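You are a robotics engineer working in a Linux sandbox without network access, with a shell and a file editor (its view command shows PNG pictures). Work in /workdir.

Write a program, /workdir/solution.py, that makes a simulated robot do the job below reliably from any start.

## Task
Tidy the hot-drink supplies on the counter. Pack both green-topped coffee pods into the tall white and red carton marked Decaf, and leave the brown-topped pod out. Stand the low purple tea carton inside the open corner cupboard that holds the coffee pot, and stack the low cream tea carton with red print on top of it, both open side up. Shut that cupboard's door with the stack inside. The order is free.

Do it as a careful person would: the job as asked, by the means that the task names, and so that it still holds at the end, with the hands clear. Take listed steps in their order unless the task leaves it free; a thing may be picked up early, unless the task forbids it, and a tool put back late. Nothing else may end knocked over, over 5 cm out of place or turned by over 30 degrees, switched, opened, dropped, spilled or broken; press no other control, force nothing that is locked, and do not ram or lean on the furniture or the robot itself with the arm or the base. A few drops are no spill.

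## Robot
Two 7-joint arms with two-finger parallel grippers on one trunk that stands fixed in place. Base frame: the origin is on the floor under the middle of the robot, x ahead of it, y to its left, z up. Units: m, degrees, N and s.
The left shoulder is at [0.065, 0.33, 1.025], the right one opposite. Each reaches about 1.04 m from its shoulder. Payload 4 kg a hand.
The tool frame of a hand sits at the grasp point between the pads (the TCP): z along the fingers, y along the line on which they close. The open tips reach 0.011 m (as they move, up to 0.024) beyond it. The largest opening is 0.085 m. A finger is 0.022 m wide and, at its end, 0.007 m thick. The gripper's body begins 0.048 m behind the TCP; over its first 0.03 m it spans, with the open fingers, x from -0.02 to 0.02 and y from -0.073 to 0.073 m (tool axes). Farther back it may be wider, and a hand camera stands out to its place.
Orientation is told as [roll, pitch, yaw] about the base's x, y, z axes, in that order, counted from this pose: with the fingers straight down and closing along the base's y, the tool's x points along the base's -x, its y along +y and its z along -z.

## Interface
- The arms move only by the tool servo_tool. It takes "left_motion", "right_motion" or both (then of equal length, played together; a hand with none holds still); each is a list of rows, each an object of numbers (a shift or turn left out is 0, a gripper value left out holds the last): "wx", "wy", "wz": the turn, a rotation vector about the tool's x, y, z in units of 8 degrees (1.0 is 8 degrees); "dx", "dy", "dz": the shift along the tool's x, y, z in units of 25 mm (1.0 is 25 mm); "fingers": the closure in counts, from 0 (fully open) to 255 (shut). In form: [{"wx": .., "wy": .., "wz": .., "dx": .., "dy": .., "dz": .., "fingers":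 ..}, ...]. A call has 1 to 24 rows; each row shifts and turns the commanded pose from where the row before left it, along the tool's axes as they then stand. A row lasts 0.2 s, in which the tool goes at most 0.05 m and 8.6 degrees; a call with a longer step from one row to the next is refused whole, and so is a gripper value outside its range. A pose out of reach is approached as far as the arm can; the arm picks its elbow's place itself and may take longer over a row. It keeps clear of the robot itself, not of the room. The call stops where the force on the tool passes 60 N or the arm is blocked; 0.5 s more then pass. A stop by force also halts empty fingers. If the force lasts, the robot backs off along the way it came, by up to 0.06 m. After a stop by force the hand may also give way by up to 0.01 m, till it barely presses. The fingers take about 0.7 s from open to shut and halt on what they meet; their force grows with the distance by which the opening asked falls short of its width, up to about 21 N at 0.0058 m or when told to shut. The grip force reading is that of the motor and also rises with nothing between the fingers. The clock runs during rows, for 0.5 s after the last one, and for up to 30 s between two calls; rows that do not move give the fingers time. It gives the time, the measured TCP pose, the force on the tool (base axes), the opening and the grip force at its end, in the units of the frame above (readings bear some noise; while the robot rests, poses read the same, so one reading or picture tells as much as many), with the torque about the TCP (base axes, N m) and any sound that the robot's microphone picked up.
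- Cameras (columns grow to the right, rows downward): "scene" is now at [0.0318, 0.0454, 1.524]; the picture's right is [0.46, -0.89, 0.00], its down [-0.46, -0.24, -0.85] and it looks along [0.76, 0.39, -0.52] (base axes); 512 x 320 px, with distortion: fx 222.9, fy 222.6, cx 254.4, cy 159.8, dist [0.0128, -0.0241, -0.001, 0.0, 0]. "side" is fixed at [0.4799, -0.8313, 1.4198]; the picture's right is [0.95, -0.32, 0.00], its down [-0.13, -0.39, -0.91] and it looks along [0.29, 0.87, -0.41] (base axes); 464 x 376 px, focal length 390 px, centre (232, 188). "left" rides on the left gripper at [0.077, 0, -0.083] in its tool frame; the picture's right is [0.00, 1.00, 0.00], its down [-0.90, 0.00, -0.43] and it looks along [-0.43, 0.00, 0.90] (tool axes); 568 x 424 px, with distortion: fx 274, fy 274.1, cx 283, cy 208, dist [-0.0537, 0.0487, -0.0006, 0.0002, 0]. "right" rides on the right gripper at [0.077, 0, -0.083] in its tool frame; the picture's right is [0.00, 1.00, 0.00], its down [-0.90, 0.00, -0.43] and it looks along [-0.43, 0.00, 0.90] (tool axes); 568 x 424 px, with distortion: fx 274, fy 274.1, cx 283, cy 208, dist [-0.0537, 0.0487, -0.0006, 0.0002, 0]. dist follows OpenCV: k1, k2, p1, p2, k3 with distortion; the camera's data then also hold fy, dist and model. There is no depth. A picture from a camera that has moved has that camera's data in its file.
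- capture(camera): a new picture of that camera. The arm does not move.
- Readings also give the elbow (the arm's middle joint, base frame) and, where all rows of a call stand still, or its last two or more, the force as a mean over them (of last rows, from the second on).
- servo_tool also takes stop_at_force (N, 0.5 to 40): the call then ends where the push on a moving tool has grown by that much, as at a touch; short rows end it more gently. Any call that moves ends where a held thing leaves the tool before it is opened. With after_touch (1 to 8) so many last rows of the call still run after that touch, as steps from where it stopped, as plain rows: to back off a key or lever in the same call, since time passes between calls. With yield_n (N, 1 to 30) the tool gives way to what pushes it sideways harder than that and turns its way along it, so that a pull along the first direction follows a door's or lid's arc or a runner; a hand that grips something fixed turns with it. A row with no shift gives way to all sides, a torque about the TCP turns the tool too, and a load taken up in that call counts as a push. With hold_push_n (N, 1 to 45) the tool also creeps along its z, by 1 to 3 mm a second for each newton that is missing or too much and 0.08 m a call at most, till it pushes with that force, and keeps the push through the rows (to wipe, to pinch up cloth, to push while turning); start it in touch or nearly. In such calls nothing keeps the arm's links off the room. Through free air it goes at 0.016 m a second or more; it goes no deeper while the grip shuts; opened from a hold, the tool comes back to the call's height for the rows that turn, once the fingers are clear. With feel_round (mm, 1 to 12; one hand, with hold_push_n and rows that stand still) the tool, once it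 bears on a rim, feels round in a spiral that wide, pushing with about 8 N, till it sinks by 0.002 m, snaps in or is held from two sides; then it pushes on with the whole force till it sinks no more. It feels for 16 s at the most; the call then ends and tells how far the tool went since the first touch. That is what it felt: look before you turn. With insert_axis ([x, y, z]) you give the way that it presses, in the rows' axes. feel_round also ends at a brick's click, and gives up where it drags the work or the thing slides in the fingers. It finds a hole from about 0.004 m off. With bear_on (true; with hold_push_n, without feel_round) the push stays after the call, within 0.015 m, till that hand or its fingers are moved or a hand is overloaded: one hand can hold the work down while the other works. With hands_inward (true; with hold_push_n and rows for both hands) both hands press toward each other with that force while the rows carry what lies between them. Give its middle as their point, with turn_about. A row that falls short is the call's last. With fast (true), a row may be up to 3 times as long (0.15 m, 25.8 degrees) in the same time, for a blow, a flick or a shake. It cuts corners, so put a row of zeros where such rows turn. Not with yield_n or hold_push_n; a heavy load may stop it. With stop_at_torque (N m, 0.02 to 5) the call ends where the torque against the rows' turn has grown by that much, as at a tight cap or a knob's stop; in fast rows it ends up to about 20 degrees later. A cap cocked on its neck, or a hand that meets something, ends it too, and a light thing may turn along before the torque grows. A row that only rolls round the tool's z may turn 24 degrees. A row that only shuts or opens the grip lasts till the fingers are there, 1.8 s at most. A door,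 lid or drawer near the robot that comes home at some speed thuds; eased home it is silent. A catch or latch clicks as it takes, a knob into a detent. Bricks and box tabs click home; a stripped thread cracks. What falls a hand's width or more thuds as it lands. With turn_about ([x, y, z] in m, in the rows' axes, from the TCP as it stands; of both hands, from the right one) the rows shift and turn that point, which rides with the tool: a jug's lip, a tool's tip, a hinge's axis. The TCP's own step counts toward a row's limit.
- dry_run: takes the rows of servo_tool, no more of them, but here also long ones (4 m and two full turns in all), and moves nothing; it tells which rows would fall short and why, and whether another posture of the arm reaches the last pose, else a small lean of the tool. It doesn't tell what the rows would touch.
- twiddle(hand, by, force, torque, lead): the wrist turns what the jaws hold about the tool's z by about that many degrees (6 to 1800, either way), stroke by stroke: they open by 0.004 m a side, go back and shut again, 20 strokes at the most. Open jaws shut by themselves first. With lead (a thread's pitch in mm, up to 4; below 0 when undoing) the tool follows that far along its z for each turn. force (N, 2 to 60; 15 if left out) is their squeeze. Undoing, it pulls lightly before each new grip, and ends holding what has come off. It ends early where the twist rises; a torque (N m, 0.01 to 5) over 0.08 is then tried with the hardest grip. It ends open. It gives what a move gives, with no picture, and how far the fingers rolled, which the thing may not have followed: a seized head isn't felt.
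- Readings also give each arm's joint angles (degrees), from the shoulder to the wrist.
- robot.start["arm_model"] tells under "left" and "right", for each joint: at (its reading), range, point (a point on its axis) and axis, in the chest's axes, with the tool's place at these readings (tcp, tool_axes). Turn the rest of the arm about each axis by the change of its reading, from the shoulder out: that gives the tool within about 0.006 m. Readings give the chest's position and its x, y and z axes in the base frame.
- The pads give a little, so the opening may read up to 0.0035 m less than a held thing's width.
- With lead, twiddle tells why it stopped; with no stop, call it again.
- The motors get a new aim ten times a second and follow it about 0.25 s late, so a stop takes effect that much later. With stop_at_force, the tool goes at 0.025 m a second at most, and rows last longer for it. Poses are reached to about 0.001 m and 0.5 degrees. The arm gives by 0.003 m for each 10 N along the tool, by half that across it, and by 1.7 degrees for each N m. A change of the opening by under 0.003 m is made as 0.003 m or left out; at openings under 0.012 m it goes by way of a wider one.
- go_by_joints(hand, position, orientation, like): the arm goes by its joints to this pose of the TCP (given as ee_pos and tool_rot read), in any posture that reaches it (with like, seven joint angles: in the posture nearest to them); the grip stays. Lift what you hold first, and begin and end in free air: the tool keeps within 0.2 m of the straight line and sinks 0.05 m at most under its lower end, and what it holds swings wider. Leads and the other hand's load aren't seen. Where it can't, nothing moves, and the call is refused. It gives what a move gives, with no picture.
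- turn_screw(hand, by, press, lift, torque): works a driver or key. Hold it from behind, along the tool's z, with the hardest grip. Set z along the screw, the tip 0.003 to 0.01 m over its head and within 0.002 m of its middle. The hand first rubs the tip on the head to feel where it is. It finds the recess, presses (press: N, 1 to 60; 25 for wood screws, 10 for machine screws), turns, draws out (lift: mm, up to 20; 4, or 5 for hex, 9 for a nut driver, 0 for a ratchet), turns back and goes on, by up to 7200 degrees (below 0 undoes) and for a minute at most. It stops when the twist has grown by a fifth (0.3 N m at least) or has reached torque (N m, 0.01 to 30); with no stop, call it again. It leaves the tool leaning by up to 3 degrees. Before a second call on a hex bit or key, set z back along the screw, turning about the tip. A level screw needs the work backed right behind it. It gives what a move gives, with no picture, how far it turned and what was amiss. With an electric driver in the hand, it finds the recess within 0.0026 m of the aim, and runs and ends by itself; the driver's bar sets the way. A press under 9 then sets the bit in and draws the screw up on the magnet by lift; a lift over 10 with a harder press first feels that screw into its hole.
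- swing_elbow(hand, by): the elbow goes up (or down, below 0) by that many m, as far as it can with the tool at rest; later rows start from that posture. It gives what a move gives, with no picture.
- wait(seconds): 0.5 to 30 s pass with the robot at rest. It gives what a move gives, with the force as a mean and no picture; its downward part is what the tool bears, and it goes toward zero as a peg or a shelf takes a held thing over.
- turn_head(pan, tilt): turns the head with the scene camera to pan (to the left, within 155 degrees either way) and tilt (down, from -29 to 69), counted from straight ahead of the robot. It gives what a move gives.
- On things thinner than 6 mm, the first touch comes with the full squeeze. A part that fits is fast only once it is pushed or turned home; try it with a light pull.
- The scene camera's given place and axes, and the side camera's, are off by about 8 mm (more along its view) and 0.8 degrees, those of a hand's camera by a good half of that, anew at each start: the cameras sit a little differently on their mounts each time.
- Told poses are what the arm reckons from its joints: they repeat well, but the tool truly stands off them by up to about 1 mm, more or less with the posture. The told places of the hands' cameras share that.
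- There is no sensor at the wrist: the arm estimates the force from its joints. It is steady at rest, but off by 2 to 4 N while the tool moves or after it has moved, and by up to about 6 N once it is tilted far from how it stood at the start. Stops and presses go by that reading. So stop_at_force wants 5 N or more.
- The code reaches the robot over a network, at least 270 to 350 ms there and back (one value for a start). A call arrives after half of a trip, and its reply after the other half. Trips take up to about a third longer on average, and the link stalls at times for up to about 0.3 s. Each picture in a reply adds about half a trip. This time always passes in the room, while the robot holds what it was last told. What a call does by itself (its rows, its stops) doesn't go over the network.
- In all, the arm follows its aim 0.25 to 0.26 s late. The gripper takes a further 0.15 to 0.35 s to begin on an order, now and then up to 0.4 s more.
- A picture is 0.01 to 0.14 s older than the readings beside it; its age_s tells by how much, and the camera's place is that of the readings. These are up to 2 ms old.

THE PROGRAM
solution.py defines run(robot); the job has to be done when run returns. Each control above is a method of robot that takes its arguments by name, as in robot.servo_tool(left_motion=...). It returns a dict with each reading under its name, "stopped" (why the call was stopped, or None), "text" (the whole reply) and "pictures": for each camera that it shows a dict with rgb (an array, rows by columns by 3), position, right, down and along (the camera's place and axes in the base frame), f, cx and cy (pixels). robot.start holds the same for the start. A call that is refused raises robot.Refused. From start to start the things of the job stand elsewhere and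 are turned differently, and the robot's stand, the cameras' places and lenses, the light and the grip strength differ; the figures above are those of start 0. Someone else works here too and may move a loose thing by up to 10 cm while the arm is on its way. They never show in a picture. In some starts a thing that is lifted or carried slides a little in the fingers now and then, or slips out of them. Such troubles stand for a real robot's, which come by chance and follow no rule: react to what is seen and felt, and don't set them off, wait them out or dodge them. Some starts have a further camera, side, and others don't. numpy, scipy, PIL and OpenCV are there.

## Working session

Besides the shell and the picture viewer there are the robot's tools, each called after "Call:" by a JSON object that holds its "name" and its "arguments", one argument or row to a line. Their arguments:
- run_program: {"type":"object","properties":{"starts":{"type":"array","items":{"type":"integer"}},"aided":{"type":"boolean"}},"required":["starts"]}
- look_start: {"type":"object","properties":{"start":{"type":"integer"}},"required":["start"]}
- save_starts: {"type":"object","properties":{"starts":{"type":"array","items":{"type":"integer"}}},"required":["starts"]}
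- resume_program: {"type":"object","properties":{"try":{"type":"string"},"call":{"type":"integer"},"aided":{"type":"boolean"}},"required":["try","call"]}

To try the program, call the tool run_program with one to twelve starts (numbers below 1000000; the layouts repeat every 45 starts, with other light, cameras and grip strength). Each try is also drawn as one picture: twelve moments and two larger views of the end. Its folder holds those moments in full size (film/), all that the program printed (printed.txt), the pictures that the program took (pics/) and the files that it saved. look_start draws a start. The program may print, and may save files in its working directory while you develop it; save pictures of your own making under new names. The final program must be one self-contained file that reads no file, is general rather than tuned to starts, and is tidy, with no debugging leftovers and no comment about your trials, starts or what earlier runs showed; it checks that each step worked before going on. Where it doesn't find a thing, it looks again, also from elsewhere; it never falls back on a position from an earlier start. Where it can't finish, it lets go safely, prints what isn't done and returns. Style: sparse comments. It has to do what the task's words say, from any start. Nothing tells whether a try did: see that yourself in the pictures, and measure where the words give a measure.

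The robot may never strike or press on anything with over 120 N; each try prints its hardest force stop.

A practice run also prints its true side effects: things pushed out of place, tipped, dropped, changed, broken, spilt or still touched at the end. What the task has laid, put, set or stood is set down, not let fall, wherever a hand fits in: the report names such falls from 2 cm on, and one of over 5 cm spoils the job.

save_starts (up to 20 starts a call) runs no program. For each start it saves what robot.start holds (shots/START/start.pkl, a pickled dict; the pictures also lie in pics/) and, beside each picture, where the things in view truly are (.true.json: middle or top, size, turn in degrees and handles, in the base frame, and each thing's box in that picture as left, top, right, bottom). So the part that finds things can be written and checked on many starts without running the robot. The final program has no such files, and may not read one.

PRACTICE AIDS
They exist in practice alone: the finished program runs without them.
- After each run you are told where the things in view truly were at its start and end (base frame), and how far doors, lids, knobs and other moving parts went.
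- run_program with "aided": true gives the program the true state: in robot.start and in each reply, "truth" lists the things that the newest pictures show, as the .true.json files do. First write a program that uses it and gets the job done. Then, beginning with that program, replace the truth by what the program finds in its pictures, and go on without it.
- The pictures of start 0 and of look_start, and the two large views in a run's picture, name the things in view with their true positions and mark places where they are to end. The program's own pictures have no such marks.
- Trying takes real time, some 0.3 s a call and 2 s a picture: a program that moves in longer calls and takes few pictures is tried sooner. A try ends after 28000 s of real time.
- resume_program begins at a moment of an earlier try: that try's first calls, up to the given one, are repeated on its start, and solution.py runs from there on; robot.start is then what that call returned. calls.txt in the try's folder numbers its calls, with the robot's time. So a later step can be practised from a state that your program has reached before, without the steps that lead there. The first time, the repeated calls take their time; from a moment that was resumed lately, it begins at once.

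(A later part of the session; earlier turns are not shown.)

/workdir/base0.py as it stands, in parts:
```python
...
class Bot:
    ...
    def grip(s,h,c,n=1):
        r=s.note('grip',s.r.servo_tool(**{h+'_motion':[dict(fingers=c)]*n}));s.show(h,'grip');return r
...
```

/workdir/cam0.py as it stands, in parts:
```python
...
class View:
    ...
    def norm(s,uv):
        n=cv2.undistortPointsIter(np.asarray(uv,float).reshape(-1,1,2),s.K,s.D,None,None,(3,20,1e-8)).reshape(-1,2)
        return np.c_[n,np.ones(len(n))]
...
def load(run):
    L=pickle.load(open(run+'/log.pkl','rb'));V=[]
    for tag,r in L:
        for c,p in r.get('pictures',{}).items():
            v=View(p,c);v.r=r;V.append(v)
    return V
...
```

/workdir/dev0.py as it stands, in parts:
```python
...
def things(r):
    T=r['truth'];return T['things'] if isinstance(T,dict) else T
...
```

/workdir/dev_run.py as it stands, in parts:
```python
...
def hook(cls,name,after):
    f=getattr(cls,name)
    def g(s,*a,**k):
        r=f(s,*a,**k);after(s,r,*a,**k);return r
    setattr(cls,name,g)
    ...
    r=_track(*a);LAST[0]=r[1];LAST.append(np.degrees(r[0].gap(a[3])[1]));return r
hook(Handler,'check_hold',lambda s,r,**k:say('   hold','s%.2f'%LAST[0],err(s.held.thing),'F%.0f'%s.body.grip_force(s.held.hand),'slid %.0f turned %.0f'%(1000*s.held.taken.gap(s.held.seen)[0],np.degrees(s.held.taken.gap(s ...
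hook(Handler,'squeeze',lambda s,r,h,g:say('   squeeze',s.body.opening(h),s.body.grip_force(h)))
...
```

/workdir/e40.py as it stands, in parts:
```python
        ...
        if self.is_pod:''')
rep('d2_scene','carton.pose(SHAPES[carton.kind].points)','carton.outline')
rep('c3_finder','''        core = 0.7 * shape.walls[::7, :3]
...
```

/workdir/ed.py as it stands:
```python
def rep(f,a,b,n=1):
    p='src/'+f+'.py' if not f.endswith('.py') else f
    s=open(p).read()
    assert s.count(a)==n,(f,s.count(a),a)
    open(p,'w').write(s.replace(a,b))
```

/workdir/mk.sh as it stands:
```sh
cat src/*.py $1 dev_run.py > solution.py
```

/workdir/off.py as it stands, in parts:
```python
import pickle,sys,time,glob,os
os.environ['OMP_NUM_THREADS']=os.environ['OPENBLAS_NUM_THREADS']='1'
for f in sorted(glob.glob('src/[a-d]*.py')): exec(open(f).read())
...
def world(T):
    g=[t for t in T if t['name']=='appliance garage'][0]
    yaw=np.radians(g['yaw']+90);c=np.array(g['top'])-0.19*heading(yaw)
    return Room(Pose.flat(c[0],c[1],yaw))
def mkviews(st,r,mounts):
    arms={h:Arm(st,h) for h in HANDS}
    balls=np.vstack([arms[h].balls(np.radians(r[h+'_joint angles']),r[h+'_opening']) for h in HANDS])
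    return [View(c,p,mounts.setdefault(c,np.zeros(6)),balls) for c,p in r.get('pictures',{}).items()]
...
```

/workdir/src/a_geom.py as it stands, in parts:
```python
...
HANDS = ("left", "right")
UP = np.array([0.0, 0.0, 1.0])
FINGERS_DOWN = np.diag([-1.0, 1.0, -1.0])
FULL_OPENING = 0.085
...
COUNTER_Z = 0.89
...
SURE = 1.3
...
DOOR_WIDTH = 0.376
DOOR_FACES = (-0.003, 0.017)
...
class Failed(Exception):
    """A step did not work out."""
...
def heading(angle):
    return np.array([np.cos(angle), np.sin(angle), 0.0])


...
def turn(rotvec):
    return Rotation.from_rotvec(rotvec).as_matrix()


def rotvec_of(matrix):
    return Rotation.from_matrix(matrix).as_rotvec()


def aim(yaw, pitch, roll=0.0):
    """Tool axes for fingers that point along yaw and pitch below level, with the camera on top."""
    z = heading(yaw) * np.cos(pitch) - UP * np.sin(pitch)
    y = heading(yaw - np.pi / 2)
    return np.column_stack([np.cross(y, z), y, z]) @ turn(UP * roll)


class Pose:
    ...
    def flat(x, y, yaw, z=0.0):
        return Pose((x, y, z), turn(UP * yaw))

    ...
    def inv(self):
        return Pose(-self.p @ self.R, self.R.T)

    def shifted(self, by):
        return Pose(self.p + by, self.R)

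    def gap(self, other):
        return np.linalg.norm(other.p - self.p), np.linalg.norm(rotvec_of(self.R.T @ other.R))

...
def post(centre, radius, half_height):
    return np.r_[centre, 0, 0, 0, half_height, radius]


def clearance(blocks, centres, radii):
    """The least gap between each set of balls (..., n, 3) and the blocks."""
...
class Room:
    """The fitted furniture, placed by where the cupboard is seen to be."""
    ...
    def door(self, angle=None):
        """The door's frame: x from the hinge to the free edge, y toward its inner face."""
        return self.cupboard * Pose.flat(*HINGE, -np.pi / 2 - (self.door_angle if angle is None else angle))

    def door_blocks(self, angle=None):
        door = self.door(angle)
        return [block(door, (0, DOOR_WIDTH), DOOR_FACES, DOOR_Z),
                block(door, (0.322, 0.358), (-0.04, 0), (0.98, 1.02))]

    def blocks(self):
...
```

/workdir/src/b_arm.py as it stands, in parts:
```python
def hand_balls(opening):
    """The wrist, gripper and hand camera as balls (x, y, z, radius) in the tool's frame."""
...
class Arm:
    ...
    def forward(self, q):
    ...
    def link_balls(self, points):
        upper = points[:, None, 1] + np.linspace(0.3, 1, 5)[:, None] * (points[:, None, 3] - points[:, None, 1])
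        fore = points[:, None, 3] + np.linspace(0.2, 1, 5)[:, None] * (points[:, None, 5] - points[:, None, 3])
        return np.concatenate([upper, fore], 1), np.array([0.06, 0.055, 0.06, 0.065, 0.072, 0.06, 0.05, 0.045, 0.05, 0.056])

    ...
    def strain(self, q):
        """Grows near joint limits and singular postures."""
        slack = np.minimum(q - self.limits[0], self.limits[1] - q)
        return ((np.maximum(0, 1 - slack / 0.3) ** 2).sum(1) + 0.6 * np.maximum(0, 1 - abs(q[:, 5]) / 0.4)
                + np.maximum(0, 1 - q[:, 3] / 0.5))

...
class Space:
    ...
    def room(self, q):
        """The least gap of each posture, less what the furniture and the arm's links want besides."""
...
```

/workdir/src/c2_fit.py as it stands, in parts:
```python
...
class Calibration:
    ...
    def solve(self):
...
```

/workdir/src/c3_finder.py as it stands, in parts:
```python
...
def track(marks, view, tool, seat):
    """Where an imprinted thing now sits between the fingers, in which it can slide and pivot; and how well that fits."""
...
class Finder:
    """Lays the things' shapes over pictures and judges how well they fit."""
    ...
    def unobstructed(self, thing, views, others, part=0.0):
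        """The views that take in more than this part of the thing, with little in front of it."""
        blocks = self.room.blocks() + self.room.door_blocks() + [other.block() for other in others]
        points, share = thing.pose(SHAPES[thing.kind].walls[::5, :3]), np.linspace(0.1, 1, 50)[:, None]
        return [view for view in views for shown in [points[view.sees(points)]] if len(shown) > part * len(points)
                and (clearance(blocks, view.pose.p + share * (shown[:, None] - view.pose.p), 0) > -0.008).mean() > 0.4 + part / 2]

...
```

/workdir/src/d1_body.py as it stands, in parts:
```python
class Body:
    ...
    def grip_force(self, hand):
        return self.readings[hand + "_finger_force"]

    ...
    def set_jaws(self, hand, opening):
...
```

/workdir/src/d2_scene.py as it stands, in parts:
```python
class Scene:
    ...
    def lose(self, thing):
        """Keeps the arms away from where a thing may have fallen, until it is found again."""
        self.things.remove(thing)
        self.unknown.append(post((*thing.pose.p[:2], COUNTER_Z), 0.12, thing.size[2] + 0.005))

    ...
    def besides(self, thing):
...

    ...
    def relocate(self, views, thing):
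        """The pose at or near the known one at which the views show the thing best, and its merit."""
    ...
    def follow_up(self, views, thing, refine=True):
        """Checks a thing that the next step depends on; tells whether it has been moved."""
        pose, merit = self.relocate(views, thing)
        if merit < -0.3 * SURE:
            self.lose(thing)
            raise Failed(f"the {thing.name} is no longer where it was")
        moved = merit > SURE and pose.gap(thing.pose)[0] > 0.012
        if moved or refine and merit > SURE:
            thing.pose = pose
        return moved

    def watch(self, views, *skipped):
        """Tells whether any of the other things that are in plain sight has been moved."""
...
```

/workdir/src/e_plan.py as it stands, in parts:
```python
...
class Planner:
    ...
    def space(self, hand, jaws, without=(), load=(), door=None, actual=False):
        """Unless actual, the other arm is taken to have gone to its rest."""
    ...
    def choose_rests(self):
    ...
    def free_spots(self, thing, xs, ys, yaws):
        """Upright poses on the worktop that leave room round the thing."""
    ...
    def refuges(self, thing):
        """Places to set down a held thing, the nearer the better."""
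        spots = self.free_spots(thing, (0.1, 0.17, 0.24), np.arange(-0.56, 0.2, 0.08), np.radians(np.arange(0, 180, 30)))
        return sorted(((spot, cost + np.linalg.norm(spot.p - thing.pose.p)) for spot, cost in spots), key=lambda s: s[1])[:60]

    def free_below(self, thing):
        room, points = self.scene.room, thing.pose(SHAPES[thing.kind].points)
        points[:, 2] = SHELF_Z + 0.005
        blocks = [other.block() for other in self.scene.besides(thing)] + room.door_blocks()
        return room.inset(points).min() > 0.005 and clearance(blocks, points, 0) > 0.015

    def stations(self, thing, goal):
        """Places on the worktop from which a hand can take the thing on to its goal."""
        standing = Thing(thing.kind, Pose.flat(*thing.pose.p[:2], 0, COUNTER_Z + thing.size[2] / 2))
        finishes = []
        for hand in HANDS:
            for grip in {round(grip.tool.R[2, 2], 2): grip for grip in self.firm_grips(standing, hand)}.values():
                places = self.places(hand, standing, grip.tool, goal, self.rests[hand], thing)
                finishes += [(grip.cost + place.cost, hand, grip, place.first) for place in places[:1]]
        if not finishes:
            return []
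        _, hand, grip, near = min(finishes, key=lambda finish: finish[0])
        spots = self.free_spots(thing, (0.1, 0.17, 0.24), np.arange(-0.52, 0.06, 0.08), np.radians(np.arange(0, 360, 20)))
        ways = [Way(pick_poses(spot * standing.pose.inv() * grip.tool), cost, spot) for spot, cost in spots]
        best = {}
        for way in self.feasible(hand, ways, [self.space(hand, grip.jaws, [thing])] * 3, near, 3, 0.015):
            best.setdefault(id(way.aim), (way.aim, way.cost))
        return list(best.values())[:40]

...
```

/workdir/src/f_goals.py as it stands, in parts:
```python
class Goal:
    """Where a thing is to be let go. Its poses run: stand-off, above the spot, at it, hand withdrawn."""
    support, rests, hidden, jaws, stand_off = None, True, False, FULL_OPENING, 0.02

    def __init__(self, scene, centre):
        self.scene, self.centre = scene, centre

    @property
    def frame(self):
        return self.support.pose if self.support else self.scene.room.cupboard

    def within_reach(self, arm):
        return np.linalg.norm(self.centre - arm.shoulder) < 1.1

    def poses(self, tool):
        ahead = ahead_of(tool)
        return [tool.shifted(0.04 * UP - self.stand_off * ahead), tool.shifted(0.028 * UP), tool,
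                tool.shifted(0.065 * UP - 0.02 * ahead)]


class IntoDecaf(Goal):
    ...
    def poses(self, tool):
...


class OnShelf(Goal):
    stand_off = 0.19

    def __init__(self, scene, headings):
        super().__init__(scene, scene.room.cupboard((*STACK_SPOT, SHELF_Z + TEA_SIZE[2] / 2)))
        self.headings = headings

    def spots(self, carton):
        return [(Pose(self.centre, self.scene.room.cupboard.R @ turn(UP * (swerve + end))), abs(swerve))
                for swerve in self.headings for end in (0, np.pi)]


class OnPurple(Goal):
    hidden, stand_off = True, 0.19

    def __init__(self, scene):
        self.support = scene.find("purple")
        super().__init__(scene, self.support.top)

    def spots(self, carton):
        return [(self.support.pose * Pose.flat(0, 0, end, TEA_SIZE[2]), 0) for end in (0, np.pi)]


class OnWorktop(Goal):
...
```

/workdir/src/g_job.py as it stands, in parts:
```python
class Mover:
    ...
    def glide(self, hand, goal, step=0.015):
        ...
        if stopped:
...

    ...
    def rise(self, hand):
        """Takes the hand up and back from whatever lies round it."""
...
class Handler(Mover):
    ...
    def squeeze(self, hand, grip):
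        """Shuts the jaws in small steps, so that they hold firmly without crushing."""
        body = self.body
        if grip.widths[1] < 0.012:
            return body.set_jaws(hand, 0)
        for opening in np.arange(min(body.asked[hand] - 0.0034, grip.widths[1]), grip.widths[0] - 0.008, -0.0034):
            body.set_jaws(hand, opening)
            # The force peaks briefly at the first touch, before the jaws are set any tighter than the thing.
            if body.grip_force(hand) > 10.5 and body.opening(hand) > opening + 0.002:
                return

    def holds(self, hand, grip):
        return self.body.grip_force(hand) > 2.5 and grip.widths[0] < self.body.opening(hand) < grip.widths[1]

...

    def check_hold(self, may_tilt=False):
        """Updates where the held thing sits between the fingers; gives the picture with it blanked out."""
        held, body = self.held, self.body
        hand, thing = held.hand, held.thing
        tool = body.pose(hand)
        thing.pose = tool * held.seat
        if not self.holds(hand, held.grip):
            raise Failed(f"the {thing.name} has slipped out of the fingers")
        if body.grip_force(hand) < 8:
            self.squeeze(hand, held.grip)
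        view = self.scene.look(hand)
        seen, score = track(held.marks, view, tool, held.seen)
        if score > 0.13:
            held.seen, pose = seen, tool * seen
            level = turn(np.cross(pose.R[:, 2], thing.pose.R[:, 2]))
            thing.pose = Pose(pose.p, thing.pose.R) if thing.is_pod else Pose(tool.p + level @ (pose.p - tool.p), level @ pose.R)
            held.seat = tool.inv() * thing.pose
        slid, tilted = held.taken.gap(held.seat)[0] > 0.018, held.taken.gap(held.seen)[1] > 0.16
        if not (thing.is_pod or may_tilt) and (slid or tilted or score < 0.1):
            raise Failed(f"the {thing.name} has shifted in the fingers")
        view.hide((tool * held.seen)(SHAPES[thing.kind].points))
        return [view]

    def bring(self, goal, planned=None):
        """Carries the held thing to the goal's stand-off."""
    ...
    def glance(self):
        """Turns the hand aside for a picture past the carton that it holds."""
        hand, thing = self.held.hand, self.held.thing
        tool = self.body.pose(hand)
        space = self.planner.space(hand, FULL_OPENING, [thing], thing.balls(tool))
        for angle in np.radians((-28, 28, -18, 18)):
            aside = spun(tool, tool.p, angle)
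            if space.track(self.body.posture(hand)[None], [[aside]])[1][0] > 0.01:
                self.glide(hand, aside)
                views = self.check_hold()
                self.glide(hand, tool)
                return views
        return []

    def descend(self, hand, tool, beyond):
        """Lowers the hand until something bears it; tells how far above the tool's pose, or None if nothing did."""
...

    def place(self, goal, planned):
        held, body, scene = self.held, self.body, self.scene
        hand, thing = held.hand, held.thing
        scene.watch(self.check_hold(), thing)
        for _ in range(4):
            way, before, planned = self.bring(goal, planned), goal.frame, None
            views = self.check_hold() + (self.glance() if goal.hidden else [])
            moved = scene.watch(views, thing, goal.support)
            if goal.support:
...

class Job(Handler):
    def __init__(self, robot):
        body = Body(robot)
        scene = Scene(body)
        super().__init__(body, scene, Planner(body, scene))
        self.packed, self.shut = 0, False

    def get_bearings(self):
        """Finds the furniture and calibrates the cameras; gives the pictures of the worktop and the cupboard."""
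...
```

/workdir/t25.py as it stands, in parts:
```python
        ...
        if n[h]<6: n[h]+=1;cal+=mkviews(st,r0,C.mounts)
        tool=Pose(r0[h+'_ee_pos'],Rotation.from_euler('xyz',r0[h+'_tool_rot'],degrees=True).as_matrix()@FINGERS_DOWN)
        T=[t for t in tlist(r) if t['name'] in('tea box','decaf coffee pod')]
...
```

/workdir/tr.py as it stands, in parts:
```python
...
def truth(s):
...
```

```bash
cd /workdir; cat > e41.py <<'EOF'
from ed import rep
rep('g_job','''        """Shuts the jaws in small steps, so that they hold firmly without crushing."""
        body = self.body
        if grip.widths[1] < 0.012:
            return body.set_jaws(hand, 0)
        for opening in np.arange(min(body.asked[hand] - 0.0034, grip.widths[1]), grip.widths[0] - 0.008, -0.0034):
            body.set_jaws(hand, opening)
            # The force peaks briefly at the first touch, before the jaws are set any tighter than the thing.
            if body.grip_force(hand) > 10.5 and body.opening(hand) > opening + 0.002:
                return
''','''        """Shuts the jaws in small steps, so that they hold firmly without crushing."""
        body, (narrowest, widest) = self.body, grip.widths
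        if widest < 0.012:
            return body.set_jaws(hand, 0)
        body.set_jaws(hand, min(widest, body.asked[hand]))
        # Jaws that are set to just the thing's width press hard, so the first step goes well past it.
        for opening in np.arange(min(widest - 0.0073, body.asked[hand] - 0.0034), narrowest - 0.008, -0.0034):
            body.set_jaws(hand, opening)
            if body.grip_force(hand) > 9 and body.opening(hand) > opening + 0.002:
                return
''')
rep('d2_scene','''        pose, merit = self.relocate(views, thing)
        if merit < -0.3 * SURE:
            self.lose(thing)
            raise Failed(f"the {thing.name} is no longer where it was")
        moved = merit > SURE and pose.gap(thing.pose)[0] > 0.012
        if moved or refine and merit > SURE:
''','''        pose, merit = self.relocate(views, thing)
        moved = pose.gap(thing.pose)[0] > 0.012
        if moved and merit < 2 * SURE:
            pose, moved = thing.pose, False
            merit = self.finder.merit(thing, self.finder.unobstructed(thing, views, self.besides(thing)), True)
        if merit < -0.3 * SURE:
            self.lose(thing)
            raise Failed(f"the {thing.name} is no longer where it was")
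        if moved or refine and merit > SURE:
''')
rep('d2_scene','''        self.things.remove(thing)
        self.unknown.append''','''        self.things = self.besides(thing)
        self.unknown.append''')
rep('g_job','''    def check_hold(self, may_tilt=False):
''','''    def open_up(self):
        """Opens the jaws on a thing whose place is no longer sure."""
        held, self.held = self.held, None
        self.body.set_jaws(held.hand, held.grip.jaws)
        self.scene.lose(held.thing)

    def check_hold(self, strict=False):
''')
rep('g_job','''        if not self.holds(hand, held.grip):
            raise Failed(f"the {thing.name} has slipped out of the fingers")
''','''        if not self.holds(hand, held.grip):
            self.open_up()
            raise Failed(f"the {thing.name} has slipped out of the fingers")
''')
rep('g_job','''        if not (thing.is_pod or may_tilt) and (slid or tilted or score < 0.1):''','''        if strict and (slid or tilted or score < 0.1):''')
s=open('src/g_job.py').read()
a=s.index('    def place(self, goal, planned):');b=s.index('class Job(Handler)')
s=s[:a]+'''    def line_up(self, goal, planned):
        """Brings the held thing before its goal; gives the spot for it, unless things have moved meanwhile."""
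        scene, thing = self.scene, self.held.thing
        way, before = self.bring(goal, planned), goal.frame
        views = self.check_hold(goal.exact) + (self.glance() if goal.hidden else [])
        moved = scene.watch(views, thing, goal.support)
        if goal.support:
            scene.follow_up(views, goal.support)
        spot = goal.frame * before.inv() * way.aim
        shift, twist = way.poses[2].gap(goal.poses(spot * self.held.seat.inv())[2])
        return spot if not moved and shift < 0.015 and twist < 0.15 else None

    def lower(self, goal, spot):
        """Takes the held thing down to its spot; tells whether it is there, and otherwise backs off."""
        held, scene, down = self.held, self.scene, False
        hand, thing = held.hand, held.thing
        stand_off, above, tool, _ = goal.poses(spot * held.seat.inv())
        try:
            self.glide(hand, above, 0.012)
            views = self.check_hold()
            if goal.support and not goal.hidden and scene.follow_up(views, goal.support, False):
                return False
            stand_off, above, tool, _ = goal.poses(spot * held.seat.inv())
            self.glide(hand, above)
            short = self.descend(hand, tool, 0.03 if goal.rests else 0)
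            if short is None and goal.rests and self.holds(hand, held.grip):
                raise Failed(f"nothing bears the {thing.name}")
            if short is not None and short > (0.02 if goal.rests else 0.008):
                raise Failed(f"the {thing.name} met something before it was down")
            down = goal.rests or not scene.follow_up(self.check_hold(), goal.support, False)
            return down
        finally:
            if not down:
                if self.held and not self.holds(hand, held.grip):
                    self.open_up()
                for pose in (above.shifted(0.012 * UP), stand_off):
                    self.body.glide(hand, pose, 0.012)

    def place(self, goal, planned):
        held = self.held
        self.scene.watch(self.check_hold(goal.exact), held.thing)
        for attempt in range(5):
            spot = self.line_up(goal, None if attempt else planned)
            if spot and self.lower(goal, spot):
                break
            if not self.held:
                raise Failed(f"the {held.thing.name} has slipped out of the fingers")
        else:
            raise Failed(f"the {held.thing.name} could not be lined up")
        stand_off, _, _, clear = goal.poses(spot * held.seat.inv())
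        held.thing.pose, self.held = spot, None
        self.body.set_jaws(held.hand, held.grip.jaws if goal.rests else goal.jaws)
        self.glide(held.hand, clear)
        self.glide(held.hand, Pose(np.r_[stand_off.p[:2], clear.p[2]], clear.R))

    def let_go(self):
        """Sets down whatever is still held, on free worktop, and takes the hand away."""
        if self.held is None:
            return
        held, body = self.held, self.body
        hand, thing = held.hand, held.thing
        thing.pose = body.pose(hand) * held.seat
        try:
            if self.holds(hand, held.grip):
                self.glide(hand, self.bring(OnWorktop(self.scene, self.planner.refuges(thing))).poses[1], 0.012)
        except Failed as failure:
            print(failure)
        thing.pose = body.pose(hand) * held.seat
        if self.holds(hand, held.grip):
            self.descend(hand, body.pose(hand).shifted((COUNTER_Z + thing.size[2] / 2 - thing.pose.p[2]) * UP), 0.03)
        self.open_up()
        self.rise(hand)


'''+s[b:]
open('src/g_job.py','w').write(s)
rep('g_job','''                views = self.check_hold()
                self.glide(hand, tool)''','''                views = self.check_hold(True)
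                self.glide(hand, tool)''')
rep('f_goals','''    support, rests, hidden, jaws, stand_off = None, True, False, FULL_OPENING, 0.02
''','''    support, rests, hidden, exact, jaws, stand_off = None, True, False, False, FULL_OPENING, 0.02
''')
rep('f_goals','''class OnShelf(Goal):
    stand_off = 0.19
''','''class OnShelf(Goal):
    exact, stand_off = True, 0.19
''')
rep('f_goals','''    hidden, stand_off = True, 0.19
''','''    hidden, exact, stand_off = True, True, 0.19
''')
rep('e_plan','''        spots = self.free_spots(thing, (0.1, 0.17, 0.24), np.arange(-0.56, 0.2, 0.08), np.radians(np.arange(0, 180, 30)))
''','''        here = self.scene.room.worktop.inv() * thing.pose
        spots = self.free_spots(thing, (here.p[0], 0.1, 0.17, 0.24), (here.p[1], *np.arange(-0.56, 0.2, 0.08)),
                                here.yaw + np.radians(np.arange(0, 180, 30)))
''')
s=open('src/e_plan.py').read()
a=s.index('    def free_below');b=s.index('    def stations')
open('src/e_plan.py','w').write(s[:a]+s[b:])
rep('dev_run.py',"hook(Handler,'check_hold',lambda s,r,**k:","hook(Handler,'check_hold',lambda s,r,*a,**k:")
EOF
python3 e41.py && sh mk.sh && python3 -c "import solution"; cat t10.py; cat tr.py
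```

```text
from off import *
run=sys.argv[1];st=getstart(run);V=runviews(run,st,{})
a,b=map(int,sys.argv[2:4])
print(len(V),[v.i for v in V[a:b]])
mont([bgr(v.rgb) for v in V[a:b]],'v/m.png',3,float(sys.argv[4]) if len(sys.argv)>4 else 1)
import json,glob,pickle,sys
def truth(s):
    out={}
    for f in sorted(glob.glob(f'shots/{s}/pics/*.true.json')):
        for t in json.load(open(f))['things']:
            key=(t['name'],tuple(t.get('centre',t.get('top'))))
            out[key]=t
    return list(out.values())
if __name__=='__main__':
  for s in range(30):
    d=pickle.load(open(f'shots/{s}/start.pkl','rb'))
    print('==',s,list(d['pictures']),d.get('head pan, tilt'),d['left_ee_pos'],d['right_ee_pos'],d['chest position'])
    for t in sorted(truth(s),key=lambda t:t['name']):
        print('   ',t['name'],t.get('centre',t.get('top')),t.get('size'),t.get('yaw'),t.get('pivot',''),t.get('handles',''),t.get('now',''))
```

```bash
cd /workdir; cat > stub.py <<'EOF'
import os
os.environ['OMP_NUM_THREADS']=os.environ['OPENBLAS_NUM_THREADS']='1'
import pickle,glob,time,sys
for f in sorted(glob.glob('src/*.py')): exec(open(f).read())
from tr import truth
np.set_printoptions(precision=3,suppress=True,linewidth=200)
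def world(T):
    g=[t for t in T if t['name']=='appliance garage'][0]
    yaw=np.radians(g['yaw']+90);c=np.array(g['top'])-0.19*heading(yaw)
    return Room(Pose.flat(c[0],c[1],yaw))
class Rob:
    class Refused(Exception): pass
    def __init__(s,n): s.start=pickle.load(open('shots/%d/start.pkl'%n,'rb'))
def put(job,h,q):
    b=job.body;P=b.arms[h].pose(q)
    b.readings[h+'_joint angles']=np.degrees(q);b.readings[h+'_ee_pos']=P.p
    b.readings[h+'_tool_rot']=Rotation.from_matrix(P.R@FINGERS_DOWN).as_euler('xyz',degrees=True)
def mkjob(n):
    job=Job(Rob(n));job.scene.room=world(truth(n));job.planner.choose_rests()
    job.scene.finder=Finder(job.scene.room)
    for h in HANDS: put(job,h,job.planner.rests[h])
    return job
EOF
cat > t36.py <<'EOF'
from stub import *
seen={}
for n in range(50):
    try: R=world(truth(n))
    except Exception as e: print(n,'no garage');continue
    c=R.cupboard;key=(round(c.p[0],3),round(c.p[1],3),round(np.degrees(c.yaw),1))
    seen.setdefault(key,[]).append(n)
for k,v in sorted(seen.items()):
    job=mkjob(v[0]);R=job.scene.room;d=R.door()
    print(k,v,'free edge',d((DOOR_WIDTH,0,0))[:2],'hinge',d.p[:2],'rest',job.body.pose('left').p,np.degrees(job.planner.rests['left']).round())
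print(np.degrees(job.body.arms['left'].limits).round())
EOF
python3 t36.py
```

```text
(np.float64(0.623), np.float64(0.59), np.float64(45.0)) [1, 3, 7, 8, 26, 35, 38, 48] free edge [0.19 0.47] hinge [0.478 0.711] rest [0.31 0.33 1.3 ] [  3. -21.   1.  80.   1.  96.  -1.]
(np.float64(0.623), np.float64(0.591), np.float64(45.0)) [46] free edge [0.19  0.471] hinge [0.478 0.712] rest [0.31 0.33 1.3 ] [  3. -21.   1.  80.   1.  96.  -1.]
(np.float64(0.623), np.float64(0.64), np.float64(45.0)) [9, 12, 13, 15, 16, 18, 23, 29, 30, 32, 33, 42, 43, 44, 49] free edge [0.19 0.52] hinge [0.478 0.761] rest [0.31 0.33 1.3 ] [  3. -21.   1.  80.   1.  96.  -1.]
(np.float64(0.623), np.float64(0.641), np.float64(45.0)) [4, 11, 14, 28] free edge [0.19  0.521] hinge [0.478 0.762] rest [0.31 0.33 1.3 ] [ 33. -23.  12.  80.  13.  98. -16.]
(np.float64(0.623), np.float64(0.69), np.float64(45.0)) [6, 22, 39] free edge [0.19 0.57] hinge [0.478 0.811] rest [0.31 0.33 1.3 ] [ 33. -23.  12.  80.  13.  98. -16.]
(np.float64(0.623), np.float64(0.691), np.float64(45.0)) [10, 17, 34] free edge [0.19  0.571] hinge [0.478 0.812] rest [0.36 0.33 1.3 ] [ 68. -23.  31.  77.  27. 100. -28.]
(np.float64(0.673), np.float64(0.59), np.float64(45.0)) [37] free edge [0.24 0.47] hinge [0.528 0.711] rest [0.36 0.33 1.3 ] [ -2. -15.  -1.  77.  -1.  93.   1.]
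(np.float64(0.673), np.float64(0.64), np.float64(45.0)) [20, 31, 47] free edge [0.24 0.52] hinge [0.528 0.761] rest [0.31 0.33 1.3 ] [ 33. -23.  12.  80.  13.  98. -16.]
(np.float64(0.673), np.float64(0.641), np.float64(45.0)) [2, 5, 36] free edge [0.24  0.521] hinge [0.528 0.762] rest [0.31 0.33 1.3 ] [ 33. -23.  12.  80.  13.  98. -16.]
(np.float64(0.673), np.float64(0.69), np.float64(45.0)) [0, 19, 21, 25, 40, 41, 45] free edge [0.24 0.57] hinge [0.528 0.811] rest [0.31 0.33 1.3 ] [ 33. -23.  12.  80.  13.  98. -16.]
(np.float64(0.857), np.float64(-0.022), np.float64(0.0)) [24, 27] free edge [0.466 0.199] hinge [0.841 0.166] rest [0.31 0.27 1.3 ] [ 43. -20.   7.  79.  17.  99. -30.]
[[-175. -126. -175.    2. -175. -117. -175.]
 [ 175.  126.  175.  145.  175.  117.  175.]]
```

```bash
cd /workdir; cat > t37.py <<'EOF'
from stub import *
def spose(room,P,angle,start,gap=0):
    r,h0,h1,p0,p1,s0,s1,roll=P
    k=angle/start
    door=room.door(angle)
    R=aim(door.yaw+np.pi/2+s1+k*(s0-s1),p1+k*(p0-p1),roll)
    tips=hand_balls(0)[-4:]*(1,0,1,1)+(0,0,0,0.002)
    reach=(tips[:,:3]@R.T@door.R[:,1]+tips[:,3]).max()
    return Pose(door((r,DOOR_FACES[0]-reach-gap,h1+k*(h0-h1))),R)
def evalu(job,PS,q0):
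    room=job.scene.room;pl=job.planner;start=room.door_angle
    angles=np.linspace(start,0,12);door=room.door()
    legs=[]
    for P in PS:
        b=spose(room,P,start,start,0.03);side=b.shifted((DOOR_WIDTH-P[0]+0.045)*door.R[:,0]);front=side.shifted(0.1*door.R[:,1])
        legs.append([front,side,b]+[spose(room,P,a,start) for a in angles]+[spose(room,P,0,start,0.06)])
    sp=[pl.space('left',0)]*3+[pl.space('left',0,door=a-0.12) for a in (*angles,0)]
    q=np.tile(q0,(len(PS),1));L=[];S=[];Q=[]
    for k,s in enumerate(sp):
        q,l,st=s.track(q,[[g[k]] for g in legs]);L.append(l);S.append(st);Q.append(q)
    return np.array(L).T,np.array(S).T,np.array(Q).transpose(1,0,2)
if __name__=='__main__':
  rg=np.random.default_rng(0)
  for n in map(int,sys.argv[1:]):
    job=mkjob(n);N=1500
    PS=np.c_[rg.choice([0.34,0.35],N),rg.uniform(1.06,1.28,N),rg.uniform(1.05,1.2,N),rg.uniform(0.3,1.35,N),rg.uniform(0.1,0.8,N),rg.uniform(0.5,1.5,N),rg.uniform(-0.5,0.4,N),rg.choice([0,0,0.4,-0.4,0.8,-0.8,1.57,-1.57],N)]
    t=time.time();L,S,Q=evalu(job,PS,job.planner.rests['left'])
    sc=np.minimum(L.min(1),0.02)-0.01*S.max(1)
    print(n,time.time()-t,(L.min(1)>0.006).sum(),np.degrees(job.planner.rests['left']).round())
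    for i in np.argsort(-sc)[:12]: print(PS[i].round(2),'%.3f@%d'%(L[i].min(),L[i].argmin()),'%.2f'%S[i].max(),np.degrees(Q[i,3]).round())
EOF
python3 t37.py 1 11 24
```

```text
1 8.720380306243896 0 [  3. -21.   1.  80.   1.  96.  -1.]
[ 0.34  1.19  1.18  0.47  0.6   1.19 -0.02  0.8 ] 0.004@2 0.10 [ 23. -73.  10. 128.  42.  68.  18.]
[0.34 1.19 1.18 0.42 0.56 1.27 0.12 0.8 ] 0.003@2 0.19 [ 20. -73.   6. 132.  45.  66.  11.]
[ 0.34  1.1   1.06  0.79  0.61  1.16 -0.36  0.  ] 0.003@2 0.52 [  8. -60.  27. 131.  27.  61.  -4.]
[ 0.34  1.23  1.13  0.46  0.6   1.26 -0.11  0.4 ] -0.002@2 0.01 [ 10. -66.  11. 123.  34.  62.   3.]
[ 0.34  1.13  1.16  0.63  0.55  1.45 -0.32  0.  ] -0.004@2 0.22 [ -6. -59.  11. 135.  30.  53. -24.]
[ 0.35  1.15  1.13  0.83  0.55  1.46 -0.25  0.  ] -0.004@2 0.22 [ -5. -51.  12. 124.  23.  66. -19.]
[0.34 1.18 1.16 0.66 0.66 1.1  0.06 0.4 ] -0.006@2 0.00 [ 17. -65.  20. 120.  29.  70.  14.]
[0.35 1.09 1.14 0.85 0.67 1.5  0.21 0.  ] -0.007@2 0.13 [ -6. -51.  13. 134.  26.  58. -24.]
[0.35 1.13 1.14 0.71 0.62 1.06 0.   0.  ] -0.008@2 0.10 [ 10. -65.  26. 126.  24.  65.   2.]
[ 0.35  1.18  1.19  0.58  0.67  1.42 -0.25  0.8 ] -0.009@2 0.00 [ 14. -63.   4. 127.  40.  71.   6.]
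[0.35 1.26 1.12 0.37 0.74 1.42 0.1  0.4 ] -0.011@2 0.00 [  2. -64.   3. 123.  37.  59.  -8.]
[0.35 1.15 1.13 0.48 0.65 1.04 0.01 0.8 ] -0.006@2 0.48 [ 27. -82.  13. 131.  39.  71.  26.]
11 7.336676120758057 6 [ 33. -23.  12.  80.  13.  98. -16.]
[0.35 1.2  1.15 0.37 0.38 1.32 0.05 0.4 ] 0.011@1 0.42 [ 35. -76.   3. 130.  57.  79. -21.]
[0.35 1.12 1.1  0.67 0.38 1.23 0.13 0.  ] 0.011@2 0.57 [ 29. -73.  19. 129.  46.  76. -29.]
[ 0.35  1.15  1.1   0.51  0.47  1.34 -0.25  0.  ] 0.010@2 0.65 [ 25. -73.  11. 133.  51.  71. -38.]
[ 0.35  1.12  1.16  0.71  0.6   1.21  0.1  -0.4 ] 0.005@2 0.15 [ 21. -69.  25. 128.  41.  69. -40.]
[ 0.35  1.08  1.15  0.67  0.5   1.1   0.03 -0.4 ] 0.011@0 0.74 [ 24. -77.  29. 133.  44.  68. -35.]
[0.35 1.21 1.07 0.49 0.22 1.41 0.14 0.  ] 0.007@2 0.37 [ 22. -66.   8. 125.  50.  72. -40.]
[0.35 1.2  1.16 0.58 0.54 1.43 0.19 0.  ] 0.003@2 0.00 [ 22. -63.  10. 123.  47.  75. -39.]
[ 0.34  1.2   1.08  0.31  0.78  1.35 -0.15  0.  ] 0.008@2 0.53 [ 25. -76.   9. 135.  58.  65. -42.]
[ 0.34  1.15  1.17  0.57  0.64  1.41 -0.19 -1.57] 0.004@9 0.18 [-13. -56.  28. 133.  20.  42. -86.]
[0.34 1.2  1.11 0.48 0.6  1.43 0.38 0.  ] 0.003@2 0.11 [ 23. -66.  10. 128.  53.  70. -43.]
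[ 0.35  1.24  1.1   0.36  0.41  1.46 -0.46  0.  ] 0.005@2 0.31 [ 19. -66.   5. 127.  54.  69. -45.]
[ 0.35  1.25  1.17  0.49  0.55  1.44 -0.24  0.  ] 0.001@4 0.00 [ 21. -62.   7. 119.  49.  75. -39.]
24 13.578697204589844 11 [ 43. -20.   7.  79.  17.  99. -30.]
[ 0.34  1.18  1.08  0.66  0.23  1.3  -0.49  1.57] 0.012@1 0.27 [ 83. -27.  47. 116.  48.  37.  53.]
[ 0.35  1.25  1.16  0.49  0.32  1.43 -0.24  1.57] 0.007@2 0.00 [ 70. -26.  30. 116.  58.  38.  36.]
[ 0.35  1.14  1.19  0.53  0.4   1.13 -0.48  1.57] 0.011@1 0.43 [ 87. -37.  55. 129.  68.  22.  46.]
[ 0.35  1.2   1.15  0.48  0.42  1.13 -0.23  0.4 ] 0.010@2 0.33 [ 76. -33.  47. 121.  40.  22.   4.]
[ 0.35  1.06  1.16  0.98  0.43  1.23 -0.47 -1.57] 0.007@2 0.14 [ 34.  -2.  25. 115. -14.  35. -64.]
[ 0.35  1.18  1.12  0.52  0.62  1.2  -0.4   0.8 ] 0.007@2 0.21 [ 75. -30.  46. 124.  49.  22.  14.]
[ 0.35  1.06  1.13  0.74  0.44  1.17 -0.1   0.  ] 0.009@2 0.53 [ 84. -19.  66. 129.  24.  12.  -4.]
[ 0.35  1.13  1.09  0.51  0.7   1.42 -0.43  1.57] 0.012@1 0.80 [ 54. -17.  29. 133.  91.  15.  -0.]
[ 0.35  1.16  1.07  0.94  0.63  1.38 -0.24  1.57] 0.004@2 0.15 [ 79. -14.  51. 105.  22.  49.  71.]
[ 0.34  1.22  1.06  0.64  0.59  1.47 -0.28  1.57] 0.002@2 0.00 [ 71. -20.  34. 110.  46.  42.  45.]
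[ 0.35  1.1   1.13  0.84  0.64  1.23 -0.49  0.  ] 0.004@2 0.24 [ 70. -13.  52. 119.  10.  28.   2.]
[ 0.34  1.1   1.13  0.82  0.21  1.19 -0.22  0.  ] 0.003@2 0.22 [ 77. -15.  59. 118.   9.  28.   7.]
```

```bash
cd /workdir; cat > t38.py <<'EOF'
from t37 import *
def parts(job,q,angle):
    room=job.scene.room;arm=job.body.arms['left']
    p,R,points,_=arm.forward(q);links,lr=arm.link_balls(points);hb=hand_balls(0)
    tool=p[:,None]+hb[:,:3]@R.transpose(0,2,1)
    centres,radii=np.concatenate([links,tool],1),np.r_[lr,hb[:,3]]
    trunk=[post(arm.shoulder-0.14*UP,0.06,0.2),post((-0.02,0,1.2),0.11,0.45)]
    B=room.blocks()
    return np.array([clearance(room.door_blocks(angle),centres[:,:-14],radii[:-14]),clearance(B[11:13],links,lr),clearance(B[11:13],tool,hb[:,3]),clearance(B[:11]+B[13:],centres,radii),
      np.linalg.norm(tool[:,2:8,None]-links[:,None,:4],axis=-1).min((1,2))-0.11,clearance(trunk[:1],centres[:,7:],radii[7:]),clearance(trunk[1:],centres,radii)]).T
def run(job,PS,q0,gap=0.045,beyond=0.05):
    room=job.scene.room;start=room.door_angle;arm=job.body.arms['left']
    angles=np.linspace(start,0,12);door=room.door()
    legs=[]
    for P in PS:
        b=spose(room,P,start,start,gap);side=b.shifted((DOOR_WIDTH-P[0]+beyond)*door.R[:,0]);front=side.shifted(0.1*door.R[:,1])
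        legs.append([front,side,b]+[spose(room,P,a,start) for a in angles])
    q=np.tile(q0,(len(PS),1));out=np.full((len(PS),7),9.);S=np.zeros(len(PS));ok=np.ones(len(PS),bool);Q=[]
    for k,a in enumerate([start]*3+list(angles)):
        p0,R0,_,_=arm.forward(q);G=[g[k] for g in legs]
        sh=np.array([g.p for g in G])-p0;w=rotvec_of(R0.transpose(0,2,1)@np.array([g.R for g in G]))
        n=int(np.ceil(max(np.linalg.norm(sh,axis=1).max()/0.02,np.linalg.norm(w,axis=1).max()/0.1,1)))
        for j in range(1,n+1):
            q,e=arm.solve(p0+sh*j/n,R0@turn(w*j/n),q,3);ok&=e<1e-3;S=np.maximum(S,arm.strain(q))
            aa=a if k<4 else angles[k-4]+(a-angles[k-4])*j/n
            out=np.minimum(out,parts(job,q,aa))
        Q.append(q)
    return out,S,ok,np.array(Q).transpose(1,0,2)
if __name__=='__main__':
  rg=np.random.default_rng(0);N=3000
  PS=np.c_[rg.choice([0.345,0.355],N),rg.uniform(1.06,1.28,N),rg.uniform(1.05,1.2,N),rg.uniform(0.2,1.35,N),rg.uniform(0.1,0.8,N),rg.uniform(0.5,1.5,N),rg.uniform(-0.5,0.4,N),rg.choice([0,0,0.4,-0.4,0.8,-0.8,1.57,-1.57],N)]
  print('door, mw-links, mw-hand, other, folded, shoulder, trunk')
  for n in map(int,sys.argv[1:]):
    job=mkjob(n)
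    O,S,ok,Q=run(job,PS,job.planner.rests['left'])
    sc=np.minimum((O-[-0.01,0.02,0.005,0,0,0,0]).min(1),0.03)-0.01*S-9*~ok
    print(n,np.degrees(job.planner.rests['left']).round())
    for i in np.argsort(-sc)[:12]: print(PS[i].round(2),np.int32(O[i]*1000),'%.2f'%S[i],np.degrees(Q[i,3]).round())
EOF
python3 t38.py 1 11 6 24
```

```text
door, mw-links, mw-hand, other, folded, shoulder, trunk
1 [  3. -21.   1.  80.   1.  96.  -1.]
[ 0.36  1.18  1.2   0.38  0.49  1.42 -0.48  0.8 ] [21 48 49 19 67 67 95] 0.29 [ 14. -71.  -2. 136.  46.  65.  -1.]
[ 0.36  1.19  1.11  0.33  0.7   1.38 -0.25  0.4 ] [ 15 100  42  19  77  86  32] 0.33 [  4. -73.   4. 135.  40.  54. -10.]
[ 0.34  1.1   1.12  0.61  0.65  1.22 -0.41 -0.4 ] [ 9 44 50 23 40 22 43] 0.73 [ -4. -66.  26. 139.  24.  48. -22.]
[0.36 1.17 1.15 0.63 0.58 1.33 0.38 0.8 ] [ 2 44 42  9 70 77 91] 0.02 [ 18. -65.   7. 127.  38.  73.  12.]
[ 0.36  1.17  1.08  0.71  0.31  1.19 -0.2   0.8 ] [ 1 28 16 19 79 87  8] 0.21 [ 22. -65.  12. 121.  34.  77.  22.]
[ 0.34  1.19  1.11  0.54  0.53  1.44 -0.44  0.8 ] [ -3  40  28  19  76  90 102] 0.09 [ 14. -63.   3. 128.  42.  70.   3.]
[0.36 1.11 1.18 0.6  0.35 1.39 0.08 0.8 ] [ 3 85 73 20 35 16  9] 0.56 [ 17. -69.   4. 139.  42.  68.   2.]
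[0.36 1.17 1.06 0.53 0.76 1.3  0.37 0.8 ] [13 24 50 10 67 67 85] 0.20 [ 18. -70.   5. 131.  40.  70.  11.]
[ 0.34  1.2   1.11  0.4   0.75  1.14 -0.03  0.8 ] [ 19  23  20  23  90  90 121] 0.16 [ 24. -77.   9. 127.  42.  68.  20.]
[ 0.34  1.11  1.05  0.87  0.64  1.44 -0.39 -0.4 ] [-2 60 19 23 50 52 54] 0.69 [-12. -49.  16. 129.  18.  58. -32.]
[ 0.34  1.15  1.18  0.61  0.78  1.28 -0.14 -0.4 ] [ 4 51  5  1 63 72 28] 0.08 [ -7. -62.  21. 131.  19.  53. -23.]
[0.36 1.14 1.19 0.66 0.66 1.17 0.   0.8 ] [  6  25  29   0  60  50 134] 0.06 [ 23. -71.  12. 128.  37.  74.  20.]
11 [ 33. -23.  12.  80.  13.  98. -16.]
[0.36 1.21 1.14 0.31 0.53 1.45 0.39 0.4 ] [ 16  59  39  21  70  97 113] 0.36 [ 31. -72.  -2. 134.  60.  78. -32.]
[ 0.34  1.12  1.14  0.73  0.69  1.39 -0.08 -1.57] [  9  63  38  21 100  37  34] 0.13 [-10. -52.  30. 131.  20.  49. -86.]
[ 0.36  1.1   1.14  0.81  0.73  1.26  0.17 -0.4 ] [ 13  38  30  21  51  54 154] 0.10 [ 20. -64.  26. 128.  40.  70. -43.]
[ 0.36  1.1   1.09  0.83  0.72  1.48  0.02 -1.57] [ 9 75 44 18 97 31 24] 0.13 [-14. -48.  26. 131.  20.  51. -91.]
[ 0.36  1.11  1.18  0.67  0.56  1.3   0.37 -0.4 ] [ 18  57  35  18  52  46 119] 0.29 [ 18. -69.  22. 132.  43.  66. -48.]
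[ 0.36  1.14  1.1   0.53  0.69  1.48  0.03 -0.4 ] [ 18  66  24  21  63  57 113] 0.46 [ 10. -66.  13. 136.  48.  60. -63.]
[ 0.36  1.08  1.09  0.81  0.73  1.49 -0.19 -0.8 ] [  8  76  50  20  61  37 125] 0.36 [  3. -55.  25. 136.  38.  56. -72.]
[ 0.36  1.12  1.08  0.76  0.61  1.43 -0.31 -0.4 ] [ 11  78  21  21  58  64 148] 0.20 [ 14. -60.  20. 130.  41.  68. -54.]
[ 0.36  1.12  1.17  0.73  0.31  1.38 -0.25 -0.4 ] [ 13  72  21  21  58  63 118] 0.24 [ 15. -63.  20. 130.  42.  67. -52.]
[ 0.34  1.1   1.12  0.61  0.65  1.22 -0.41 -0.4 ] [  9  44  50  23  45  24 160] 0.66 [ 21. -75.  25. 135.  47.  65. -45.]
[ 0.36  1.1   1.19  0.96  0.25  1.4  -0.24 -0.4 ] [  2  49  21  21  55  70 142] 0.02 [ 17. -54.  26. 125.  37.  72. -48.]
[ 0.36  1.25  1.13  0.32  0.63  1.46 -0.22  0.  ] [ 22  83  16  21 105 136 131] 0.04 [ 19. -67.   3. 127.  55.  68. -45.]
6 [ 33. -23.  12.  80.  13.  98. -16.]
[ 0.36  1.1   1.14  0.81  0.73  1.26  0.17 -0.4 ] [ 13  38  30  21  72  75 160] 0.06 [ 21. -65.  35. 124.  43.  69. -35.]
[0.36 1.21 1.14 0.31 0.53 1.45 0.39 0.4 ] [ 16  91  39  21  89 112 156] 0.42 [ 32. -76.   7. 132.  66.  76. -24.]
[ 0.34  1.12  1.11  0.58  0.72  1.42 -0.38 -1.57] [ 13  41  58  24 105  62  78] 0.46 [ -9. -54.  41. 134.  24.  35. -80.]
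[ 0.34  1.09  1.12  0.68  0.57  1.33  0.08 -0.8 ] [12 60 48 26 80 48 96] 0.59 [ 11. -64.  40. 133.  45.  52. -56.]
[ 0.36  1.11  1.18  0.67  0.56  1.3   0.37 -0.4 ] [ 18  57  35  18  73  65 140] 0.24 [ 19. -70.  32. 129.  47.  64. -40.]
[ 0.36  1.08  1.09  0.81  0.73  1.49 -0.19 -0.8 ] [  8  81  50  20  83  52 140] 0.29 [  5. -53.  36. 133.  41.  52. -65.]
[ 0.36  1.19  1.11  0.33  0.7   1.38 -0.25  0.4 ] [ 15  57  42  19  85 107 152] 0.40 [ 34. -80.   9. 131.  64.  77. -18.]
[ 0.34  1.12  1.14  0.73  0.69  1.39 -0.08 -1.57] [  9  62  38  21 117  72  67] 0.39 [ -6. -48.  41. 127.  22.  45. -79.]
[ 0.36  1.14  1.1   0.53  0.69  1.48  0.03 -0.4 ] [ 18 113  24  21  84  65 138] 0.46 [ 12. -67.  24. 134.  53.  57. -56.]
[ 0.34  1.1   1.12  0.61  0.65  1.22 -0.41 -0.4 ] [  9  45  50  23  67  53 161] 0.50 [ 22. -76.  35. 131.  51.  63. -37.]
[ 0.36  1.12  1.17  0.73  0.31  1.38 -0.25 -0.4 ] [ 13  72  21  21  78  76 133] 0.24 [ 17. -63.  30. 127.  45.  65. -45.]
[ 0.36  1.12  1.08  0.76  0.61  1.43 -0.31 -0.4 ] [ 11  78  21  21  78  76 157] 0.26 [ 16. -61.  30. 127.  45.  65. -47.]
24 [ 43. -20.   7.  79.  17.  99. -30.]
[ 0.36  1.07  1.06  0.9   0.28  1.32  0.03 -0.8 ] [  8  40  48  22 171 193  48] 0.01 [ 49.  -7.  34. 119.   1.  28. -41.]
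[ 0.36  1.19  1.11  0.41  0.27  1.43 -0.14  0.8 ] [ 18 108  36  20 171 175  89] 0.26 [ 43. -20.  16. 129.  79.  16. -34.]
[ 0.36  1.17  1.15  0.52  0.46  1.39 -0.28  1.57] [  7  87  44  21 169 184  60] 0.06 [ 69. -24.  35. 127.  68.  27.  26.]
[ 0.36  1.15  1.09  0.54  0.38  1.35 -0.41  0.8 ] [ 10  77  58  19 171 170 104] 0.28 [ 56. -20.  32. 129.  60.  15.  -8.]
[ 0.34  1.19  1.14  0.47  0.23  1.34 -0.04  1.57] [  7  73  26  22 170 187  31] 0.05 [ 72. -27.  38. 126.  72.  25.  26.]
[ 0.36  1.12  1.17  0.73  0.31  1.38 -0.25 -0.4 ] [ 13  72  21  21 171 187 107] 0.01 [ 47. -13.  25. 122.  23.  23. -44.]
[ 0.36  1.18  1.16  0.5   0.12  1.23 -0.2   0.8 ] [ 19  48  40  21 171 187 118] 0.47 [ 71. -29.  42. 127.  55.  19.   6.]
[ 0.36  1.12  1.08  0.76  0.61  1.43 -0.31 -0.4 ] [ 11  78  21  21 171 189 103] 0.06 [ 44. -12.  21. 120.  24.  26. -48.]
[ 0.34  1.16  1.07  0.46  0.68  1.2  -0.31  1.57] [ 14  37  41  23 170 163  67] 0.29 [ 81. -33.  50. 129.  78.  20.  32.]
[0.36 1.14 1.11 0.5  0.21 1.46 0.1  0.8 ] [  9 109  76  21 168 147  78] 0.52 [ 37. -15.  12. 133.  87.  13. -44.]
[ 0.36  1.18  1.2   0.38  0.49  1.42 -0.48  0.8 ] [ 21  95  49  19 171 155 101] 0.55 [ 47. -20.  19. 133. 100.  16. -54.]
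[ 0.34  1.11  1.14  0.51  0.22  1.21 -0.31 -0.8 ] [ 23  48  38  24 166 132 142] 1.14 [ 66. -19.  51. 134.  20.  -1. -48.]
```

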